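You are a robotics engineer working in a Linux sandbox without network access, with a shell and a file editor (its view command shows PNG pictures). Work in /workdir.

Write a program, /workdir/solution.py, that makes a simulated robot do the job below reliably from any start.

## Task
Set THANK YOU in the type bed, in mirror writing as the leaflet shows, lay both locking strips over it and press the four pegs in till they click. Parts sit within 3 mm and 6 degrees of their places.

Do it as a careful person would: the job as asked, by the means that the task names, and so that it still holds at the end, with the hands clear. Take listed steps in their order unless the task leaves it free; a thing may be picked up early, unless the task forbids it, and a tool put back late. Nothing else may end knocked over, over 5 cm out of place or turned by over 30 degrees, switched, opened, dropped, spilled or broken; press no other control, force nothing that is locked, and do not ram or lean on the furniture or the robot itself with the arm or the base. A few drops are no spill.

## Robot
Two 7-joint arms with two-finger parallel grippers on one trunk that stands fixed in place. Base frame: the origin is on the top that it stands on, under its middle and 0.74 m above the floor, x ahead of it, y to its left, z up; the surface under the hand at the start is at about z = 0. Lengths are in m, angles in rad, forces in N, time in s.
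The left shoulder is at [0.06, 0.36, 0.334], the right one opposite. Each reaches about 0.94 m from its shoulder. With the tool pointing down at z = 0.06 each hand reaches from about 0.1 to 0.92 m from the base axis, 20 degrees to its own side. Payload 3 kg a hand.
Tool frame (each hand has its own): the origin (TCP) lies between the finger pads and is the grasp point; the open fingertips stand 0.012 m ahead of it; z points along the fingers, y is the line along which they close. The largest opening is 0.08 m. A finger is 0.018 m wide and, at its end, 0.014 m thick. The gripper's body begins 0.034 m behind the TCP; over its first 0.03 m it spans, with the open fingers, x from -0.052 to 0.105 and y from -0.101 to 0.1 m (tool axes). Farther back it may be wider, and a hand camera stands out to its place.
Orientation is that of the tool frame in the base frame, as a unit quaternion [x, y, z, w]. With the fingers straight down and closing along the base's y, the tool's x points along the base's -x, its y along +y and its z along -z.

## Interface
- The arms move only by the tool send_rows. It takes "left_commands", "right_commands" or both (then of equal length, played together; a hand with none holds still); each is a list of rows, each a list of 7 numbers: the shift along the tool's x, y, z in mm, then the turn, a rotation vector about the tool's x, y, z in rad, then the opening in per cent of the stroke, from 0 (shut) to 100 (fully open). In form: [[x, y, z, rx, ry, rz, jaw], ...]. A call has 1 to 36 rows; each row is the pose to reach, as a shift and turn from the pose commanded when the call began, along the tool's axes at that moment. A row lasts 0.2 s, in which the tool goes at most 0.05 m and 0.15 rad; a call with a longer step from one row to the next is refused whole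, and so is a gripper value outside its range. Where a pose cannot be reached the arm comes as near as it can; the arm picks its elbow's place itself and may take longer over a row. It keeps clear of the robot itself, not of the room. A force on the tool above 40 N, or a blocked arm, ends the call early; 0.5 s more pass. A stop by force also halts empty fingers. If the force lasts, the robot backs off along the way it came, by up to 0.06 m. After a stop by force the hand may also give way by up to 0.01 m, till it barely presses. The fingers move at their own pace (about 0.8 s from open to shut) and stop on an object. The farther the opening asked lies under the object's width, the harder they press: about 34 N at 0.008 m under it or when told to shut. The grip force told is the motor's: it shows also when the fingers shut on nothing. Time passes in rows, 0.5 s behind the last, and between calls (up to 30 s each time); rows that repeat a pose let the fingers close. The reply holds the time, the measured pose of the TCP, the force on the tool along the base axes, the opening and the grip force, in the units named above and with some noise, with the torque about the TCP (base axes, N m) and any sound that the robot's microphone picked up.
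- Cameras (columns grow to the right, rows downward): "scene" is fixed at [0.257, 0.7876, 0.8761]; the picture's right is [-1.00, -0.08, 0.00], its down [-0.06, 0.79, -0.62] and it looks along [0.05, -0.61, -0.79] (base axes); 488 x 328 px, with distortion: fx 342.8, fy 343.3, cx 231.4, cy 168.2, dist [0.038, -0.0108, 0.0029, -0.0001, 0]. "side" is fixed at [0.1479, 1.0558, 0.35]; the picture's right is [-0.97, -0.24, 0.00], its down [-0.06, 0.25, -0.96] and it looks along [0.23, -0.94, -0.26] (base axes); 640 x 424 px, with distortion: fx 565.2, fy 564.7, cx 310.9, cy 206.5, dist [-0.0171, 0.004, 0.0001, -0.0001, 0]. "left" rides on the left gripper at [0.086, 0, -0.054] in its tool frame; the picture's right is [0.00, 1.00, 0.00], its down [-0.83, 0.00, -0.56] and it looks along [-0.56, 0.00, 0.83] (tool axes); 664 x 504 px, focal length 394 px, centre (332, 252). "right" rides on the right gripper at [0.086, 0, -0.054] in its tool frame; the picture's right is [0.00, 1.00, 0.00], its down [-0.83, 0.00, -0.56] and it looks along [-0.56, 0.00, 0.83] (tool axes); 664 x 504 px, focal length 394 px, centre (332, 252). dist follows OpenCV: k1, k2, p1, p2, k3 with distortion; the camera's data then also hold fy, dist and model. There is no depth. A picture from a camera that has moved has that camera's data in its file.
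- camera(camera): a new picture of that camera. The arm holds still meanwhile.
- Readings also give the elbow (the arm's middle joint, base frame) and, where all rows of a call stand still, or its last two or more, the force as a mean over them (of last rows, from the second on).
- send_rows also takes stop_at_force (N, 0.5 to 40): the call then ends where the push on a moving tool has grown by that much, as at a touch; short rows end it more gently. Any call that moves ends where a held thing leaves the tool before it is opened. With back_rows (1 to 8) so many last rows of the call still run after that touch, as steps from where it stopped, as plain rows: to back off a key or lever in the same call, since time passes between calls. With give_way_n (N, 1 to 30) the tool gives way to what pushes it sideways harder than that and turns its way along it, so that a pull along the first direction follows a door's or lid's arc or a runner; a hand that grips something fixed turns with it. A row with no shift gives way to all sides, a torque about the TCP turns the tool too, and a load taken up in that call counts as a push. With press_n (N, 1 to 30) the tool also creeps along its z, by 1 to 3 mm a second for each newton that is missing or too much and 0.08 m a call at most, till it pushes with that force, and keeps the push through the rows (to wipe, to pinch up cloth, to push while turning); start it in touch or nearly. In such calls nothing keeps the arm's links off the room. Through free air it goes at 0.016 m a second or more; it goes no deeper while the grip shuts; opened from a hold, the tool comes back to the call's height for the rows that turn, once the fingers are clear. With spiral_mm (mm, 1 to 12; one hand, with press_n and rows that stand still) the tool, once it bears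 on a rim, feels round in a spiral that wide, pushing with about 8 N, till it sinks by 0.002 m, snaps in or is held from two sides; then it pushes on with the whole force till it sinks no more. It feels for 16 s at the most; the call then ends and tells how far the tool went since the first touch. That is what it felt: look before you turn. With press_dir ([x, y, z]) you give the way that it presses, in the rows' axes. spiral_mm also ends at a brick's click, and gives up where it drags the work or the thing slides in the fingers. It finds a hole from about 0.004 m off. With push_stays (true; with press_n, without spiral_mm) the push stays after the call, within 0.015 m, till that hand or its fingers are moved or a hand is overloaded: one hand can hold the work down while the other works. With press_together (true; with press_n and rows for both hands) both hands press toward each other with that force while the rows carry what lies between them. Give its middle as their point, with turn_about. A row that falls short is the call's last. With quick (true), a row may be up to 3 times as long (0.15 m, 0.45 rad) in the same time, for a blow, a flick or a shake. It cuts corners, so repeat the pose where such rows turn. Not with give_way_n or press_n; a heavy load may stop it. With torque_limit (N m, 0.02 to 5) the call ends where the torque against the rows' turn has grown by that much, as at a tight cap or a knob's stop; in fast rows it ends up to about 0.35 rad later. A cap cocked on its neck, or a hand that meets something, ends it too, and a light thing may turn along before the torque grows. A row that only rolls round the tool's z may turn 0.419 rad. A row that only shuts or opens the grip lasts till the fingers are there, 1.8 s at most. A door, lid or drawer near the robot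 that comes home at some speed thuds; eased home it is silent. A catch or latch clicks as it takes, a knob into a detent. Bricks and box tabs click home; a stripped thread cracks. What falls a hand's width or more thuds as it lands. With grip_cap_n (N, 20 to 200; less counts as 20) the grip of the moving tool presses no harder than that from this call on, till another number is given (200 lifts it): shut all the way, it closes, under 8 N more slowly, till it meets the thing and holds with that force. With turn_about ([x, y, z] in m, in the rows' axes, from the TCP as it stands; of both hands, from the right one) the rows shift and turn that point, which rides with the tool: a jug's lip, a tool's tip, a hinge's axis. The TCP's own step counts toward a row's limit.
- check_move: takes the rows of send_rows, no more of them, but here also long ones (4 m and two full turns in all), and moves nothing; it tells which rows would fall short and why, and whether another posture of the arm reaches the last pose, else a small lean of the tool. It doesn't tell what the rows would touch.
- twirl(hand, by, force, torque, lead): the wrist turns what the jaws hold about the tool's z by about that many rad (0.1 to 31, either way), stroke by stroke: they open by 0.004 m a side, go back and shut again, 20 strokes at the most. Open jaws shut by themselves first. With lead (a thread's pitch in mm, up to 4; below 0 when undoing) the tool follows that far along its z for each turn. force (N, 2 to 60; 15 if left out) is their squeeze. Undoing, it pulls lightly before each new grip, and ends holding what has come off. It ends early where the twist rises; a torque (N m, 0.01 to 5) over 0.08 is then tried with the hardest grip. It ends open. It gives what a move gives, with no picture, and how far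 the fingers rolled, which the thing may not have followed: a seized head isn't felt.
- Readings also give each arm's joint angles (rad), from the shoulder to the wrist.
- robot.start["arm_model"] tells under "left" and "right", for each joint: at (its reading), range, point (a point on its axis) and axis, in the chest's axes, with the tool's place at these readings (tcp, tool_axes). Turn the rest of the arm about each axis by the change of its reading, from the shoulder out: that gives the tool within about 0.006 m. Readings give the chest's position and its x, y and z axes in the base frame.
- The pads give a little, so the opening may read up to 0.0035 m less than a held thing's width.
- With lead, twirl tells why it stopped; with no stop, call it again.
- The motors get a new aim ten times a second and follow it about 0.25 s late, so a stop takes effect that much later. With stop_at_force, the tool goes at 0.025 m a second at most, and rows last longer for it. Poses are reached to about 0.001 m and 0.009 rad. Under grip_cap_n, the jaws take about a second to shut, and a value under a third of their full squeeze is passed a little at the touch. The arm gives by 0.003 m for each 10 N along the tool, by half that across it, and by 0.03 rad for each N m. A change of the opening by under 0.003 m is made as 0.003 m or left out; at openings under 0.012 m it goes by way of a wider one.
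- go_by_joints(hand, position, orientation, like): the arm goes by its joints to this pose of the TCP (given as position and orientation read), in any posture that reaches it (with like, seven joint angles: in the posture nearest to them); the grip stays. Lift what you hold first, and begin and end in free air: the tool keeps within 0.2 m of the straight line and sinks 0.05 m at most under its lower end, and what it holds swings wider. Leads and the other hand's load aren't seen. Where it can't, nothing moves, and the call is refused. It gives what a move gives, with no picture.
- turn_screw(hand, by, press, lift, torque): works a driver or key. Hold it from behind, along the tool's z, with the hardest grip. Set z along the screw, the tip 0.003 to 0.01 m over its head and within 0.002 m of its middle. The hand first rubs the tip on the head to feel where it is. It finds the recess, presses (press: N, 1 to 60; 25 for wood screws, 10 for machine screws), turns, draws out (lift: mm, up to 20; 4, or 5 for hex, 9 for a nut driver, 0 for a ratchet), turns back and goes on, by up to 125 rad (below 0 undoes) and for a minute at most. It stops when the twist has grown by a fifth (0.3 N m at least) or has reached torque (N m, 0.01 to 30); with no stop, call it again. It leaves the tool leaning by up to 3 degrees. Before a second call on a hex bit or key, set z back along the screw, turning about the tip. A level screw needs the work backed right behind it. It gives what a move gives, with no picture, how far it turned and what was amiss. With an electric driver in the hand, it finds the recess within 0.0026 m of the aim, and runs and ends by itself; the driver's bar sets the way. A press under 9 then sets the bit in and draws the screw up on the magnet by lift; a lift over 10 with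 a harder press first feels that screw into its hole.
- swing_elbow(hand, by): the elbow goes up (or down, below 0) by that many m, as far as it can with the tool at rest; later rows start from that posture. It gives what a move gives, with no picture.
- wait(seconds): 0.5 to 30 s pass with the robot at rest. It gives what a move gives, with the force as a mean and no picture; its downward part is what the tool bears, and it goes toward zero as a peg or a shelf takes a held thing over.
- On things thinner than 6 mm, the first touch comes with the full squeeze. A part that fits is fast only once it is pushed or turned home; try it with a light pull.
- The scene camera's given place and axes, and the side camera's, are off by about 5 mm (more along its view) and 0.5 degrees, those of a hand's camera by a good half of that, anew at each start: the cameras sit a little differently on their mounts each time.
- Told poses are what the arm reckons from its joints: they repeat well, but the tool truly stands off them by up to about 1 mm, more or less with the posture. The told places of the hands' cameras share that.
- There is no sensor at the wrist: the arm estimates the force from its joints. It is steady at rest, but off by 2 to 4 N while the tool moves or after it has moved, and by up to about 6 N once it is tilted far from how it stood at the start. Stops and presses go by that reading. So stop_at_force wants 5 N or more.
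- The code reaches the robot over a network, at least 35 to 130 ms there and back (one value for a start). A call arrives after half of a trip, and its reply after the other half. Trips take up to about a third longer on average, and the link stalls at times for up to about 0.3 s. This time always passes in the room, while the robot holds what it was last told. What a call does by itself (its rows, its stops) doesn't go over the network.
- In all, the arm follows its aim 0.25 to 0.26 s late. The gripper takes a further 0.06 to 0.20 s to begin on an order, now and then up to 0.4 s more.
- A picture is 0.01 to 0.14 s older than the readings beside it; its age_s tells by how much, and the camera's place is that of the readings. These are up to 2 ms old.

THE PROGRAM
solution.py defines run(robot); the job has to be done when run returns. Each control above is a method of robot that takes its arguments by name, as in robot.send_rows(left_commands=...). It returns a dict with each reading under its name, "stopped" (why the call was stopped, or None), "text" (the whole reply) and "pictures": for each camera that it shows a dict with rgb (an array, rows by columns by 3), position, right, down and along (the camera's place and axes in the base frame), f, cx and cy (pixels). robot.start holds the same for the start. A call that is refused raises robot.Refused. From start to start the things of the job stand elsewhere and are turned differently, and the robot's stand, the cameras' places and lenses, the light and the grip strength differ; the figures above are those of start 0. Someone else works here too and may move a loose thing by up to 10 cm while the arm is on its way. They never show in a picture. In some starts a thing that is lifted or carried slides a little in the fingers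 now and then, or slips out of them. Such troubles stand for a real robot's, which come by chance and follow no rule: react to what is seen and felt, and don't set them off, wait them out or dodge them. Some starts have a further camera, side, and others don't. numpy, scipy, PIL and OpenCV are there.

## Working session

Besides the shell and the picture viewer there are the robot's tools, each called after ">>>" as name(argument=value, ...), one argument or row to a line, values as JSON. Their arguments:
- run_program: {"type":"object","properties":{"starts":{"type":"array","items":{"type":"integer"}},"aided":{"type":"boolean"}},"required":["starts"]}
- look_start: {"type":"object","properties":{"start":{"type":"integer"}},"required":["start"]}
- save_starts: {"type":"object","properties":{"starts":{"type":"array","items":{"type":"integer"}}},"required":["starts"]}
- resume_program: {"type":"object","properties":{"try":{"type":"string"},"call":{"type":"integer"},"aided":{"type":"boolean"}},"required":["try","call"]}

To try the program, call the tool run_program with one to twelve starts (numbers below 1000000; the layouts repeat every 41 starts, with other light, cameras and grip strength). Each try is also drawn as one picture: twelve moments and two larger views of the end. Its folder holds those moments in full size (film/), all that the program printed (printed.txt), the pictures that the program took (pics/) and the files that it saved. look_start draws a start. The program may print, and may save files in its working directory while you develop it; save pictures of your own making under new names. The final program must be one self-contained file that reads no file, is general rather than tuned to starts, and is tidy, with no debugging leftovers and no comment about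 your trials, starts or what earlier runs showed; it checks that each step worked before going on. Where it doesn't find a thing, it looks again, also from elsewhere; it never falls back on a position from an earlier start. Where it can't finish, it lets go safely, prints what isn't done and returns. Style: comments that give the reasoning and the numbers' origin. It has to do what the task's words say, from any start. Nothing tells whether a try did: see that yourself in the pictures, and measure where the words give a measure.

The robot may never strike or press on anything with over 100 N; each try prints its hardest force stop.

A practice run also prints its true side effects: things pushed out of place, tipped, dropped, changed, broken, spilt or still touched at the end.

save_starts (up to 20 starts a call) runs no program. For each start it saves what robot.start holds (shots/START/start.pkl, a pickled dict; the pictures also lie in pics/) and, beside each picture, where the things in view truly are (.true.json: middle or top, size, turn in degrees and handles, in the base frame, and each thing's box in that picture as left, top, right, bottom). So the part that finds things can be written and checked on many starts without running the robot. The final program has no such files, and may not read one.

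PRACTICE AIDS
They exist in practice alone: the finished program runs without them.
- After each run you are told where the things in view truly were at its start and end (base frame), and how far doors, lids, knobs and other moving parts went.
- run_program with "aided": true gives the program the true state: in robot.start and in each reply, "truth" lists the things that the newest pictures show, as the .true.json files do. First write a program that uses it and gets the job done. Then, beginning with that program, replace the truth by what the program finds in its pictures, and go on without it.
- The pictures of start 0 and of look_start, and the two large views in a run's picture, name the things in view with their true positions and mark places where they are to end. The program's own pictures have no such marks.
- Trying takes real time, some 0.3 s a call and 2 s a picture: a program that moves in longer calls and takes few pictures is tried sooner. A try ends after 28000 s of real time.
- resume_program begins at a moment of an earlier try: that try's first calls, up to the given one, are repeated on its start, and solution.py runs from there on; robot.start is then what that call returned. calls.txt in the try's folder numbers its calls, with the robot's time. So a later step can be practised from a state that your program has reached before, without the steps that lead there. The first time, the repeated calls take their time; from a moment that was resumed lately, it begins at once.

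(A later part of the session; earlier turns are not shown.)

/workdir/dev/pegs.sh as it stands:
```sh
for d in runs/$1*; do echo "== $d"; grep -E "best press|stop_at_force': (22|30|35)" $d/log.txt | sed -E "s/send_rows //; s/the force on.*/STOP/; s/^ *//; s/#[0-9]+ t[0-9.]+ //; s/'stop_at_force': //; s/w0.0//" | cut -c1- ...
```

>>> run_program(
  starts=[2,4,6,8,9,11,12,13],
)

```text
start 2: the program ran to its end; ended at 1295 s after 874 calls; force stops 0; side effects: none; picture: runs/031_start2/film.png
truly, at the start (base frame, m): letter t block middle [0.204, 0.252, 0.019], turned -28.0 degrees; letter h block middle [0.339, -0.348, 0.019], turned -124.0 degrees; letter a block middle [0.107, 0.225, 0.019], turned 150.0 degrees; letter n block middle [0.309, -0.278, 0.019], turned 52.0 degrees; letter k block middle [0.45, 0.091, 0.019], turned 113.0 degrees; long locking strip middle [0.465, 0.398, 0.004], turned 85.0 degrees; letter y block middle [0.155, -0.025, 0.019], turned 86.0 degrees; letter o block middle [0.362, 0.343, 0.019], turned 126.0 degrees; letter u block middle [0.191, -0.125, 0.019], turned 52.0 degrees; short locking strip middle [0.402, -0.023, 0.004], turned -12.0 degrees; locking peg middle [0.284, 0.216, 0.009], turned -49.0 degrees; locking peg middle [0.155, 0.125, 0.009], turned 142.0 degrees; locking peg middle [0.363, 0.242, 0.009], turned 167.0 degrees; locking peg middle [0.462, -0.09, 0.009], turned -15.0 degrees; leaflet middle [0.604, 0.041, 0.133], turned -94.0 degrees; letter l block middle [0.23, -0.195, 0.019], turned -110.0 degrees
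truly, at the end (base frame, m): letter t block middle [0.289, -0.01, 0.031], turned -90.0 degrees; letter h block middle [0.289, 0.02, 0.031], turned -90.0 degrees; letter a block middle [0.289, 0.05, 0.031], turned -90.0 degrees; letter n block middle [0.289, 0.08, 0.031], turned 90.0 degrees; letter k block middle [0.289, 0.11, 0.031], turned -90.0 degrees; long locking strip middle [0.289, 0.05, 0.03], turned -90.0 degrees; letter y block middle [0.231, 0.02, 0.031], turned -90.0 degrees; letter o block middle [0.231, 0.05, 0.031], turned 90.0 degrees; letter u block middle [0.231, 0.08, 0.031], turned -89.0 degrees; short locking strip middle [0.231, 0.05, 0.03], turned 90.0 degrees; locking peg middle [0.289, 0.14, 0.034], turned -105.0 degrees; locking peg middle [0.231, 0.11, 0.034], turned -75.0 degrees; locking peg middle [0.289, -0.04, 0.034], turned -117.0 degrees; locking peg middle [0.231, -0.01, 0.034], turned 104.0 degrees
Done: THANK YOU is set, both strips lie over it and all four pegs clicked.

start 4: the program ran to its end; ended at 937 s after 648 calls; force stops 0; side effects: none; picture: runs/031_start4/film.png
truly, at the start (base frame, m): letter t block middle [0.433, 0.222, 0.019], turned 9.0 degrees; letter h block middle [0.243, 0.058, 0.019], turned 165.0 degrees; letter a block middle [0.424, 0.295, 0.019], turned -76.0 degrees; letter n block middle [0.418, 0.13, 0.019], turned -130.0 degrees; letter k block middle [0.2, 0.304, 0.019], turned -101.0 degrees; long locking strip middle [0.247, 0.615, 0.004], turned -164.0 degrees; letter y block middle [0.458, -0.176, 0.019], turned 78.0 degrees; letter o block middle [0.197, 0.234, 0.019], turned -128.0 degrees; letter u block middle [0.126, -0.12, 0.019], turned 55.0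 degrees; short locking strip middle [0.516, 0.156, 0.004], turned -93.0 degrees; locking peg middle [0.33, 0.015, 0.009], turned 87.0 degrees; locking peg middle [0.375, -0.048, 0.009], turned -79.0 degrees; locking peg middle [0.345, -0.209, 0.009], turned -104.0 degrees; locking peg middle [0.417, 0.079, 0.009], turned 49.0 degrees; leaflet middle [0.664, 0.2, 0.133], turned -90.0 degrees; letter l block middle [0.28, -0.045, 0.019], turned -110.0 degrees
truly, at the end (base frame, m): letter t block middle [0.339, 0.14, 0.031], turned -90.0 degrees; letter h block middle [0.339, 0.17, 0.031], turned 90.0 degrees; letter a block middle [0.339, 0.2, 0.031], turned -90.0 degrees; letter n block middle [0.339, 0.23, 0.031], turned -90.0 degrees; letter k block middle [0.339, 0.26, 0.031], turned -90.0 degrees; long locking strip middle [0.339, 0.2, 0.03], turned 90.0 degrees; letter y block middle [0.281, 0.17, 0.031], turned -90.0 degrees; letter o block middle [0.281, 0.2, 0.031], turned 90.0 degrees; letter u block middle [0.281, 0.23, 0.031], turned -90.0 degrees; short locking strip middle [0.281, 0.2, 0.03], turned -90.0 degrees; locking peg middle [0.281, 0.26, 0.034], turned 77.0 degrees; locking peg middle [0.339, 0.11, 0.034], turned -103.0 degrees; locking peg middle [0.281, 0.14, 0.034], turned -96.0 degrees; locking peg middle [0.339, 0.29, 0.034], turned 105.0 degrees; letter e block middle [0.285, 0.51, 0.019], turned -75.0 degrees
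Done: THANK YOU is set, both strips lie over it and all four pegs clicked.

start 6: the program ran to its end; ended at 795 s after 575 calls; force stops 0; side effects: none; picture: runs/031_start6/film.png
truly, at the start (base frame, m): letter t block middle [0.34, 0.136, 0.019], turned 65.0 degrees; letter h block middle [0.379, -0.316, 0.019], turned 167.0 degrees; letter a block middle [0.338, 0.241, 0.019], turned 54.0 degrees; letter n block middle [0.495, -0.195, 0.019], turned 62.0 degrees; letter k block middle [0.401, 0.115, 0.019], turned 155.0 degrees; long locking strip middle [0.493, 0.15, 0.004], turned -93.0 degrees; letter y block middle [0.249, -0.221, 0.019], turned -171.0 degrees; letter o block middle [0.192, -0.043, 0.019], turned 18.0 degrees; letter u block middle [0.525, -0.294, 0.019], turned -76.0 degrees; short locking strip middle [0.485, -0.064, 0.004], turned 55.0 degrees; locking peg middle [0.31, 0.075, 0.009], turned -53.0 degrees; locking peg middle [0.361, -0.203, 0.009], turned 120.0 degrees; locking peg middle [0.578, -0.314, 0.009], turned -108.0 degrees; locking peg middle [0.442, -0.176, 0.009], turned -3.0 degrees; leaflet middle [0.66, -0.03, 0.133], turned -91.0 degrees; letter l block middle [0.28, -0.295, 0.019], turned -110.0 degrees
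truly, at the end (base frame, m): letter t block middle [0.339, -0.11, 0.031], turned -90.0 degrees; letter h block middle [0.339, -0.08, 0.031], turned -90.0 degrees; letter a block middle [0.339, -0.05, 0.031], turned -90.0 degrees; letter n block middle [0.339, -0.02, 0.031], turned 90.0 degrees; letter k block middle [0.339, 0.01, 0.031], turned -90.0 degrees; long locking strip middle [0.339, -0.05, 0.03], turned -90.0 degrees; letter y block middle [0.281, -0.08, 0.031], turned -90.0 degrees; letter o block middle [0.281, -0.05, 0.031], turned 90.0 degrees; letter u block middle [0.281, -0.02, 0.031], turned -90.0 degrees; short locking strip middle [0.282, -0.05, 0.03], turned 90.0 degrees; locking peg middle [0.281, 0.01, 0.034], turned -136.0 degrees; locking peg middle [0.281, -0.11, 0.034], turned 105.0 degrees; locking peg middle [0.339, -0.14, 0.034], turned -79.0 degrees; locking peg middle [0.339, 0.04, 0.034], turned -93.0 degrees
Done: THANK YOU is set, both strips lie over it and all four pegs clicked.

start 8: the program ran to its end; ended at 775 s after 539 calls; force stops 0; side effects: none; picture: runs/031_start8/film.png
truly, at the start (base frame, m): letter t block middle [0.442, 0.285, 0.019], turned 53.0 degrees; letter h block middle [0.258, -0.13, 0.019], turned 96.0 degrees; letter a block middle [0.228, 0.208, 0.019], turned 20.0 degrees; letter n block middle [0.366, -0.207, 0.019], turned -121.0 degrees; letter k block middle [0.199, 0.061, 0.019], turned 174.0 degrees; long locking strip middle [0.508, 0.333, 0.004], turned -89.0 degrees; letter y block middle [0.529, -0.263, 0.019], turned 154.0 degrees; letter o block middle [0.486, 0.159, 0.019], turned -140.0 degrees; letter u block middle [0.205, -0.159, 0.019], turned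 137.0 degrees; short locking strip middle [0.476, -0.017, 0.004], turned -129.0 degrees; locking peg middle [0.44, 0.095, 0.009], turned -179.0 degrees; locking peg middle [0.405, -0.365, 0.009], turned -63.0 degrees; locking peg middle [0.137, 0.026, 0.009], turned 73.0 degrees; locking peg middle [0.177, -0.106, 0.009], turned 39.0 degrees; letter l block middle [0.28, -0.195, 0.019], turned -110.0 degrees; leaflet middle [0.659, 0.037, 0.133], turned -92.0 degrees
truly, at the end (base frame, m): letter t block middle [0.339, -0.01, 0.031], turned -90.0 degrees; letter h block middle [0.339, 0.02, 0.031], turned 90.0 degrees; letter a block middle [0.339, 0.05, 0.031], turned -90.0 degrees; letter n block middle [0.339, 0.08, 0.031], turned -90.0 degrees; letter k block middle [0.339, 0.11, 0.031], turned -90.0 degrees; long locking strip middle [0.339, 0.05, 0.03], turned -90.0 degrees; letter y block middle [0.281, 0.02, 0.031], turned -90.0 degrees; letter o block middle [0.281, 0.05, 0.031], turned 90.0 degrees; letter u block middle [0.281, 0.08, 0.031], turned -90.0 degrees; short locking strip middle [0.281, 0.051, 0.03], turned -90.0 degrees; locking peg middle [0.281, 0.11, 0.034], turned 92.0 degrees; locking peg middle [0.281, -0.01, 0.034], turned -79.0 degrees; locking peg middle [0.339, 0.14, 0.034], turned 76.0 degrees; locking peg middle [0.339, -0.04, 0.034], turned 90.0 degrees; letter e block middle [0.285, 0.36, 0.019], turned -75.0 degrees
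Done: THANK YOU is set, both strips lie over it and all four pegs clicked.

start 9: the program ran to its end; ended at 812 s after 577 calls; force stops 0; side effects: none; picture: runs/031_start9/film.png
truly, at the start (base frame, m): letter t block middle [0.539, 0.28, 0.019], turned 14.0 degrees; letter h block middle [0.208, -0.033, 0.019], turned 21.0 degrees; letter a block middle [0.194, 0.137, 0.019], turned 87.0 degrees; letter n block middle [0.124, -0.055, 0.019], turned -50.0 degrees; letter k block middle [0.534, -0.007, 0.019], turned -161.0 degrees; long locking strip middle [0.379, 0.292, 0.004], turned -66.0 degrees; letter y block middle [0.498, -0.22, 0.019], turned 89.0 degrees; letter o block middle [0.54, 0.103, 0.019], turned -170.0 degrees; letter u block middle [0.271, -0.176, 0.019], turned 72.0 degrees; short locking strip middle [0.433, -0.09, 0.004], turned -123.0 degrees; locking peg middle [0.184, -0.081, 0.009], turned -100.0 degrees; locking peg middle [0.206, -0.124, 0.009], turned 110.0 degrees; locking peg middle [0.438, -0.335, 0.009], turned 146.0 degrees; locking peg middle [0.315, -0.318, 0.009], turned 43.0 degrees; leaflet middle [0.666, -0.001, 0.133], turned -90.0 degrees; letter l block middle [0.28, -0.245, 0.019], turned -110.0 degrees
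truly, at the end (base frame, m): letter t block middle [0.339, -0.06, 0.031], turned -90.0 degrees; letter h block middle [0.339, -0.03, 0.031], turned 90.0 degrees; letter a block middle [0.339, 0.0, 0.031], turned -90.0 degrees; letter n block middle [0.339, 0.03, 0.031], turned -90.0 degrees; letter k block middle [0.339, 0.06, 0.031], turned -90.0 degrees; long locking strip middle [0.339, 0.0, 0.03], turned -90.0 degrees; letter y block middle [0.281, -0.03, 0.031], turned -90.0 degrees; letter o block middle [0.281, 0.0, 0.031], turned 90.0 degrees; letter u block middle [0.281, 0.03, 0.031], turned -90.0 degrees; short locking strip middle [0.281, 0.0, 0.03], turned -90.0 degrees; locking peg middle [0.339, 0.09, 0.034], turned -101.0 degrees; locking peg middle [0.339, -0.09, 0.034], turned 94.0 degrees; locking peg middle [0.281, 0.061, 0.035], turned -76.0 degrees; locking peg middle [0.281, -0.06, 0.034], turned 103.0 degrees
Done: THANK YOU is set, both strips lie over it and all four pegs clicked.

start 11: the program ran to its end; ended at 899 s after 617 calls; force stops 0; side effects: none; picture: runs/031_start11/film.png
truly, at the start (base frame, m): letter t block middle [0.194, 0.265, 0.019], turned 94.0 degrees; letter h block middle [0.489, -0.291, 0.019], turned -161.0 degrees; letter a block middle [0.297, 0.286, 0.019], turned 165.0 degrees; letter n block middle [0.31, -0.093, 0.019], turned 24.0 degrees; letter k block middle [0.423, 0.225, 0.019], turned -28.0 degrees; long locking strip middle [0.369, 0.396, 0.004], turned -86.0 degrees; letter y block middle [0.572, -0.258, 0.019], turned 154.0 degrees; letter o block middle [0.215, -0.023, 0.019], turned 135.0 degrees; letter u block middle [0.357, -0.261, 0.019], turned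 -20.0 degrees; short locking strip middle [0.486, 0.156, 0.004], turned 90.0 degrees; locking peg middle [0.419, 0.175, 0.009], turned -168.0 degrees; locking peg middle [0.515, -0.12, 0.009], turned 113.0 degrees; locking peg middle [0.258, -0.347, 0.009], turned -48.0 degrees; locking peg middle [0.148, -0.161, 0.009], turned -174.0 degrees; leaflet middle [0.665, 0.095, 0.133], turned -91.0 degrees; carton of blank cards middle [0.69, -0.52, 0.035], turned -83.0 degrees
truly, at the end (base frame, m): letter t block middle [0.339, 0.04, 0.031], turned -90.0 degrees; letter h block middle [0.339, 0.07, 0.031], turned -90.0 degrees; letter a block middle [0.339, 0.1, 0.031], turned -90.0 degrees; letter n block middle [0.339, 0.13, 0.031], turned 90.0 degrees; letter k block middle [0.339, 0.16, 0.031], turned -90.0 degrees; long locking strip middle [0.339, 0.1, 0.03], turned 90.0 degrees; letter y block middle [0.281, 0.07, 0.031], turned -90.0 degrees; letter o block middle [0.281, 0.1, 0.031], turned 90.0 degrees; letter u block middle [0.281, 0.13, 0.031], turned -90.0 degrees; short locking strip middle [0.281, 0.101, 0.03], turned 90.0 degrees; locking peg middle [0.339, 0.19, 0.034], turned 87.0 degrees; locking peg middle [0.339, 0.01, 0.034], turned -76.0 degrees; locking peg middle [0.281, 0.16, 0.035], turned 103.0 degrees; locking peg middle [0.281, 0.04, 0.034], turned 59.0 degrees; letter e block middle [0.285, 0.41, 0.019], turned -75.0 degrees
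Done: THANK YOU is set, both strips lie over it and all four pegs clicked.

start 12: the program ran to its end; ended at 825 s after 576 calls; force stops 0; side effects: none; picture: runs/031_start12/film.png
truly, at the start (base frame, m): letter t block middle [0.371, 0.362, 0.019], turned -128.0 degrees; letter h block middle [0.209, -0.168, 0.019], turned -114.0 degrees; letter a block middle [0.43, 0.196, 0.019], turned -61.0 degrees; letter n block middle [0.474, 0.121, 0.019], turned 14.0 degrees; letter k block middle [0.308, 0.356, 0.019], turned 49.0 degrees; long locking strip middle [0.5, 0.315, 0.004], turned 98.0 degrees; letter y block middle [0.42, -0.014, 0.019], turned 77.0 degrees; letter o block middle [0.408, 0.139, 0.019], turned 73.0 degrees; letter u block middle [0.145, -0.03, 0.019], turned -3.0 degrees; short locking strip middle [0.146, 0.096, 0.004], turned 91.0 degrees; locking peg middle [0.302, 0.249, 0.009], turned -106.0 degrees; locking peg middle [0.564, -0.157, 0.009], turned 61.0 degrees; locking peg middle [0.335, -0.083, 0.009], turned 136.0 degrees; locking peg middle [0.365, -0.318, 0.009], turned -2.0 degrees; leaflet middle [0.654, 0.189, 0.133], turned -90.0 degrees; letter e block middle [0.285, 0.41, 0.019], turned -75.0 degrees
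truly, at the end (base frame, m): letter t block middle [0.339, 0.04, 0.031], turned -90.0 degrees; letter h block middle [0.339, 0.07, 0.031], turned -90.0 degrees; letter a block middle [0.339, 0.1, 0.031], turned -90.0 degrees; letter n block middle [0.339, 0.13, 0.031], turned -90.0 degrees; letter k block middle [0.339, 0.16, 0.031], turned -90.0 degrees; long locking strip middle [0.34, 0.1, 0.03], turned 90.0 degrees; letter y block middle [0.281, 0.07, 0.031], turned -90.0 degrees; letter o block middle [0.281, 0.1, 0.031], turned 90.0 degrees; letter u block middle [0.281, 0.13, 0.031], turned -90.0 degrees; short locking strip middle [0.281, 0.1, 0.03], turned 90.0 degrees; locking peg middle [0.339, 0.19, 0.034], turned 116.0 degrees; locking peg middle [0.339, 0.01, 0.034], turned 83.0 degrees; locking peg middle [0.281, 0.16, 0.034], turned 101.0 degrees; locking peg middle [0.281, 0.04, 0.034], turned -87.0 degrees; letter e block middle [0.285, 0.41, 0.019], turned -75.0 degrees
Done: THANK YOU is set, both strips lie over it and all four pegs clicked.

start 13: the program ran to its end; ended at 813 s after 621 calls; force stops 0; side effects: none; picture: runs/031_start13/film.png
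truly, at the start (base frame, m): letter t block middle [0.176, 0.192, 0.019], turned 99.0 degrees; letter h block middle [0.327, -0.209, 0.019], turned 58.0 degrees; letter a block middle [0.281, 0.182, 0.019], turned 168.0 degrees; letter n block middle [0.509, -0.173, 0.019], turned -175.0 degrees; letter k block middle [0.506, 0.033, 0.019], turned -45.0 degrees; long locking strip middle [0.537, 0.267, 0.004], turned -25.0 degrees; letter y block middle [0.504, -0.088, 0.019], turned 179.0 degrees; letter o block middle [0.191, -0.002, 0.019], turned -97.0 degrees; letter u block middle [0.547, -0.347, 0.019], turned -45.0 degrees; short locking strip middle [0.418, -0.028, 0.004], turned -94.0 degrees; locking peg middle [0.392, -0.292, 0.009], turned -139.0 degrees; locking peg middle [0.131, -0.122, 0.009], turned -20.0 degrees; locking peg middle [0.31, -0.474, 0.009], turned 155.0 degrees; locking peg middle [0.413, -0.134, 0.009], turned 104.0 degrees; leaflet middle [0.657, -0.055, 0.133], turned -89.0 degrees; letter l block middle [0.28, -0.295, 0.019], turned -110.0 degrees
truly, at the end (base frame, m): letter t block middle [0.339, -0.11, 0.031], turned -90.0 degrees; letter h block middle [0.339, -0.08, 0.031], turned 90.0 degrees; letter a block middle [0.339, -0.05, 0.031], turned -89.0 degrees; letter n block middle [0.339, -0.02, 0.031], turned -90.0 degrees; letter k block middle [0.339, 0.01, 0.031], turned -90.0 degrees; long locking strip middle [0.339, -0.05, 0.03], turned -90.0 degrees; letter y block middle [0.281, -0.08, 0.031], turned -90.0 degrees; letter o block middle [0.281, -0.05, 0.031], turned -90.0 degrees; letter u block middle [0.281, -0.02, 0.031], turned -90.0 degrees; short locking strip middle [0.282, -0.05, 0.03], turned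 -90.0 degrees; locking peg middle [0.281, -0.11, 0.034], turned -147.0 degrees; locking peg middle [0.339, -0.14, 0.034], turned 104.0 degrees; locking peg middle [0.281, 0.01, 0.034], turned -76.0 degrees; locking peg middle [0.339, 0.04, 0.035], turned 103.0 degrees
Done: THANK YOU is set, both strips lie over it and all four pegs clicked.
```

```bash
cd /workdir && python dev/sum.py 031; sh dev/pegs.sh 031 | head -60
```

```text
== 031_start11 ['617', '898.9'] Done: THANK YOU is set, both strips lie over it and all four pegs clicked.
 SURVEY#20 |T#57 lsk False
   [Setback the left hand missed block T] lsk~
   [Lost block T is no longer where it was] SEARCH#94o EXAMINE#102x r~ r@ |H#159 r@ |A#186 r |N#210 r |K#235 l@ |Y#263 r |O#289 l |U#317 r INSPECT#343 |long#348 lo |short#372 l INSPECT#398 |peg#400 lloo r@ PRESS#438 'snap' |peg#445 rsk~ rloo lo@ PRESS#507 'snap' |peg#512 lloo r@ PRESS#555 'snap' |peg#560 lloo r@ PRESS#605 'snap' INSPECT#610
== 031_start12 ['576', '824.9'] Done: THANK YOU is set, both strips lie over it and all four pegs clicked.
 SURVEY#20o |T#48 l |H#72 l |A#98 l |N#122 l@ |K#149 l~ r@ |Y#197 r~ l |O#246 lo@ |U#273o r INSPECT#301 |long#306 l~ l |short#354 r INSPECT#381o |peg#386 rloo lo@ PRESS#426 'snap' |peg#433 lloo r@ PRESS#473 'snap' |peg#478 lloo r@ PRESS#520 'snap' |peg#525 rloo l@ PRESS#567 'snap' INSPECT#572
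== 031_start13 ['621', '813.2'] Done: THANK YOU is set, both strips lie over it and all four pegs clicked.
 SURVEY#20oo |T#55 r |H#84 r@ |A#110 r |N#135 r |K#161 r~ r |Y#206 r |O#232o r@ |U#258 r~ r@ INSPECT#304 |long#306 l |short#334 l~ l INSPECT#379 |peg#384 rloo l 'snap' |peg#422 llo r@ PRESS#465 'snap' |peg#470 rup~ rlooo l@ PRESS#532 'snap' |peg#539
   [Lost a peg is no longer where it was] SEARCH#544 EXAMINE#546 rup~ rloo l PRESS#609 'snap' INSPECT#614
== 031_start2 ['873', '1294.9'] Done: THANK YOU is set, both strips lie over it and all four pegs clicked.
 SURVEY#22 |T#49 r
   {#62 t108.6 send_rows right {} [205.  252.4  82.5] F [-1.1 -0.3  1.5] w0.0  the held thing left the tool; }
   [Lost block T slipped out of the right hand] SEARCH#63 EXAMINE#69R r@ |H#111o l |A#141 r~ r@ |N#193oo l |K#223 l~
   {ODD joints 0.63 stopped (left hand): the held thing left the tool;  measured one}
   [Lost block K slipped out of the left hand] SEARCH#238 EXAMINE#240 l |Y#270 l~o l |O#316o l~ l@ |U#377 l~ l@ INSPECT#421 |long#423 l
   {#436 t635.0 send_rows left {} [465.  397.8  66.2] F [-0.3  0.9  1.6] w14.8  the held thing left the tool; }
   [Lost the long strip slipped out of the left hand] SEARCH#437 EXAMINE#439 l |short#468 r INSPECT#496 |peg#501 rloo lo@ PRESS#545 'snap' |peg#550 llo
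   {ODD joints 0.71 stopped (left hand): the held thing left the tool;  measured one} 'thud'
   [Lost a peg slipped out of the left hand] SEARCH#565 EXAMINE#567 llo
   {ODD joints 0.70 stopped (left hand): the held thing left the tool;  measured one}
   [Lost a peg slipped out of the left hand] SEARCH#584 EXAMINE#586 rup~ rlo l PRESS#654 'snap' |peg#659 rup~ llo
   {ODD joints 0.87 stopped (left hand): the held thing left the tool;  measured one} 'thud'
   [Lost a peg slipped out of the left hand] SEARCH#698 EXAMINE#701 lup~ llo
   {#743 t1085.9 send_rows left {} [384.1 -54.2  66. ] F [-2.2  1.9  1.5] w0.0  the held thing left the tool; }
   [Lost a peg slipped out of the left hand] SEARCH#744 EXAMINE#749 lloo r@ PRESS#795 'snap' |peg#800 rup~ lloo r PRESS#862 'snap' INSPECT#867
== 031_start4 ['647', '937.1'] Done: THANK YOU is set, both strips lie over it and all four pegs clicked.
 SURVEY#20Ro |T#64 l |H#89 r~ r@ |A#134 l@ |N#161 r |K#188 l~ r |Y#239 r |O#265 r~ r@ |U#310 l~ r INSPECT#363 |long#368o l |short#395 lsk~
   {ODD joints 0.66 stopped (left hand): the held thing left the tool;  measured one}
   [Lost the short strip slipped out of the left hand] SEARCH#410 EXAMINE#412 lsk~ loo INSPECT#461 |peg#463 lloo r@ PRESS#502 'snap' |peg#507 rloo l@ PRESS#547 'snap' |peg#552 lloo r@ PRESS#595 'snap' |peg#600 rloo l PRESS#640 'snap' INSPECT#645
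== 031_start6 ['575', '794.6'] Done: THANK YOU is set, both strips lie over it and all four pegs clicked.
 SURVEY#20o |T#53o l |H#80 r@ |A#107 r |N#133 r~o r |K#178 r@ |Y#203 l@ |O#230 l@ |U#256 r@ INSPECT#284 |long#286 l~ l |short#333 r INSPECT#359 |peg#361 rloo l@ PRESS#399 'snap' |peg#406 rloo l@ PRESS#451 'snap' |peg#458 rsk~ rloo l@ PRESS#520 'snap' |peg#525 lloo ro@ PRESS#566 'snap' INSPECT#571
== 031_start8 ['539', '774.5'] Done: THANK YOU is set, both strips lie over it and all four pegs clicked.
 SURVEY#20 |T#58 l@ |H#85 l@ |A#109
   [Lost block A is no longer where it was] SEARCH#117 EXAMINE#122 r@ |N#154 r@ |K#181 r@ |Y#208 r |O#234 l@ |U#263 l@ INSPECT#290 |long#292 l |short#318 r INSPECT#346 |peg#351 lloo r@ PRESS#393 'snap' |peg#398 lloo r@ PRESS#440 'snap' |peg#445 lloo r@ PRESS#488 'snap' |peg#493 rloo l PRESS#530 'snap' INSPECT#535
== 031_start9 ['577', '811.9'] Done: THANK YOU is set, both strips lie over it and all four pegs clicked.
o SURVEY#20oo |T#57 l@ |H#83o r@ |A#113 r |N#138o r |K#162 r@ |Y#189 r~ ro |O#234 l@ |U#262 l~ l@ INSPECT#308 |long#313 l |short#340 r INSPECT#368 |peg#370 rloo l PRESS#408 'snap' |peg#413 lloo r@ PRESS#456 'snap' |peg#461 rsk~ rloo lo@ PRESS#521 'snap' |peg#526 lloo ro@ PRESS#566 'snap' INSPECT#573
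== runs/031_start11

best press Fit(<[338.5 190.4  38.6] [-90.    1.3   3.8]> 0.88 120) | right {22} [340.3 191.8  63. ] F [0.  2.  0.8]   STOP | right {30} [338.4 190.2  58.7] F [-0.8  4.3 28.4]  {'heard': 'snap'}  | 
best press Fit(<[340.3  11.4  37.5] [90.4  1.   5. ]> 0.93 120) | left {22} [340.3  11.   58.4] F [-2.2 -0.3  0.8]  {'heard': 'snap'} STOP | 
best press Fit(<[280.2 161.6  39.1] [-89.8   1.2  -6.8]> 0.96 120) | right {22} [281.4 159.6  62.5] F [ 0.   2.2 -0.3]  {'heard': 'snap'} STOP | 
best press Fit(<[280.3  40.4  35.7] [-90.   2.   2.]> 0.96 120) | right {22} [280.5  39.2  58.5] F [ 0.8 -0.2  3.1]  {'heard': 'snap'} STOP | 
== runs/031_start12

best press Fit(<[338.8 188.7  39.5] [90.  -1.7 -4.4]> 0.91 120) | left {22} [339.9 189.4  62.5] F [-0.8 -0.7  1. ]   STOP | left {30} [337.9 189.3  58.2] F [-0.8 -0.2  2.5]  {'heard': 'snap'} STOP | 
best press Fit(<[340.8  10.8  39.1] [-90.5  -1.6  -6.1]> 0.90 120) | right {22} [338.8   8.4  58.3] F [-1.9  0.1  0.9]  {'heard': 'snap'} STOP | 
best press Fit(<[283.1 162.6  38.1] [-90.4  -1.7   1.9]> 0.71 120) | right {22} [282.1 157.9  58. ] F [-1.8 -0.5 -1.1]  {'heard': 'snap'} STOP | 
best press Fit(<[281.   38.3  37.3] [90.1 -0.4  0.6]> 0.89 120) | left {22} [281.2  39.9  58.4] F [0.  0.1 1.3]  {'heard': 'snap'} STOP | 
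== runs/031_start13

best press Fit(<[ 338.6 -140.5   37.8] [-90.5   1.5   3.9]> 0.88 120) | right {22} [ 338.6 -140.2   58.5] F [ 0.8 -0.6 -0.7]  {'heard': 'snap'} STOP | 
best press Fit(<[279.7  10.   38.4] [89.5 -1.6  1.2]> 0.88 120) | left {22} [281.1   9.8  61.9] F [-0.1  0.3  0. ]   STOP | left {30} [279.8  11.3  58.4] F [-0.3 -0.1  0.4]  {'heard': 'snap'} STOP | 
best press Fit(<[ 279.8 -110.4   38.4] [89.4 -0.2  0.2]> 0.88 120) | left {22} [ 279.7 -109.9   58.5] F [-0.9  0.9  0.4]  {'heard': 'snap'} STOP | 
== runs/031_start2

best press Fit(<[289.7 141.3  38.2] [89.7  0.8  3.6]> 0.89 120) | left {22} [289.2 140.3  58.1] F [-1.8  0.3  3. ]  {'heard': 'snap'} STOP | 
best press Fit(<[288.9 -39.8  39.3] [89.7 -0.   0.2]> 0.96 120) | left {22} [288.5 -38.8  58.3] F [-1.6 -1.1  1.8]  {'heard': 'snap'} STOP | 
best press Fit(<[230.9 112.5  36.9] [-90.   -1.7  -2.8]> 0.91 120) | right {22} [230.  109.9  58.4] F [-0.3 -2.2  3.4]  {'heard': 'snap'} STOP | 
best press Fit(<[230.3  -8.3  38.9] [-89.9  -0.   -0.2]> 0.86 120) | right {22} [230.7  -9.4  58.4] F [-0.2  0.  -0.2]  {'heard': 'snap'} STOP | 
== runs/031_start4

best press Fit(<[337.9 290.7  39.7] [-80.   -1.8  -4.6]> 0.94 120) | right {22} [336.7 288.5  58.5] F [-0.6 -3.6 20.6]  {'heard': 'snap'}  | 
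best press Fit(<[338.2 110.6  38.2] [89.5 -1.8 -0.9]> 0.96 120) | left {22} [337.1 111.3  58.1] F [-0.1 -0.8  0.9]  {'heard': 'snap'} STOP | 
best press Fit(<[279.4 260.   38.4] [-89.9   0.5   1.7]> 0.95 120) | right {22} [279.6 259.8  58.5] F [ 1.9  5.2 17.3]  {'heard': 'snap'}  | 
best press Fit(<[280.5 140.5  39.1] [89.6  0.2 -0.9]> 0.91 120) | left {22} [279.5 141.9  58. ] F [-1.3  0.  -0.8]  {'heard': 'snap'} STOP | 
== runs/031_start6

best press Fit(<[338.1  39.6  38.9] [89.6 -1.6 -3.5]> 0.94 120) | left {22} [339.7  40.7  62. ] F [ 0.   0.2 -0.4]   STOP | left {30} [339.1  39.8  58.2] F [ 0.3 -0.4 -0.3]  {'heard': 'snap'} STOP | 
best press Fit(<[ 338.5 -139.5   37.9] [89.6  1.2  5.4]> 0.80 120) | left {22} [ 338.5 -141.    62.8] F [-1.   0.  -0.4]   STOP | left {30} [ 338.4 -139.8   58.5] F [-1.6  0.9  2.2]  {'heard': 'snap'} STOP | 
best press Fit(<[281.    9.9  37.5] [89.6  0.7  1.8]> 0.86 120) | left {22} [281.3  10.5  58.3] F [-0.6 -0.1  1. ]  {'heard': 'snap'} STOP | 
best press Fit(<[ 281.7 -110.1   36.9] [-89.8  -0.2   4.1]> 0.90 120) | right {22} [ 281.  -109.9   58.3] F [-1.7 -1.  -0.3]  {'heard': 'snap'} STOP | 
== runs/031_start8

best press Fit(<[337.8 140.9  38.1] [-89.7   1.6   1.4]> 0.94 120) | right {22} [338.1 141.4  58.6] F [-1.   0.   0.9]  {'heard': 'snap'} STOP | 
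best press Fit(<[337.7 -40.2  39.6] [-89.7   1.7   1.7]> 0.93 120) | right {22} [339.7 -39.1  58.4] F [-0.9  0.5  1. ]  {'heard': 'snap'} STOP | 
best press Fit(<[280.  110.8  37.4] [-89.7   0.3  -3.7]> 0.97 120) | right {22} [280.1 108.6  58.5] F [-0.1  0.2  1.9]  {'heard': 'snap'} STOP | 
best press Fit(<[281.7 -10.1  39.7] [89.8 -0.6 -1.1]> 0.83 120) | left {22} [281.4 -10.5  58.4] F [ 0.7 -1.9  1.2]  {'heard': 'snap'} STOP | 
== runs/031_start9

best press Fit(<[338.6  88.4  40.6] [80.  -0.1 -3.9]> 0.94 120) | left {22} [338.   90.1  58.5] F [ 1.1 -0.8  1.4]  {'heard': 'snap'} STOP | 
best press Fit(<[340.5 -91.3  38.5] [-90.3  -2.4   5. ]> 0.87 120) | right {22} [338.7 -91.5  58.1] F [-1.7 -1.4  1.1]  {'heard': 'snap'} STOP | 
best press Fit(<[280.7  59.8  37.6] [90.   0.4  7.1]> 0.85 120) | left {22} [280.2  58.6  62.8] F [-0.1 -0.4 -1.1]  {'heard': 'snap'} STOP | 
best press Fit(<[282.  -59.7  39.2] [-90.4   0.7  -2.5]> 0.93 120) | right {22} [281.9 -61.6  62.1] F [-0.5 -0.4  2.6]   STOP | right {30} [280.6 -61.2  58.1] F [-1.6 -0.3  2. ]  {'heard': 'snap'} STOP | 
```

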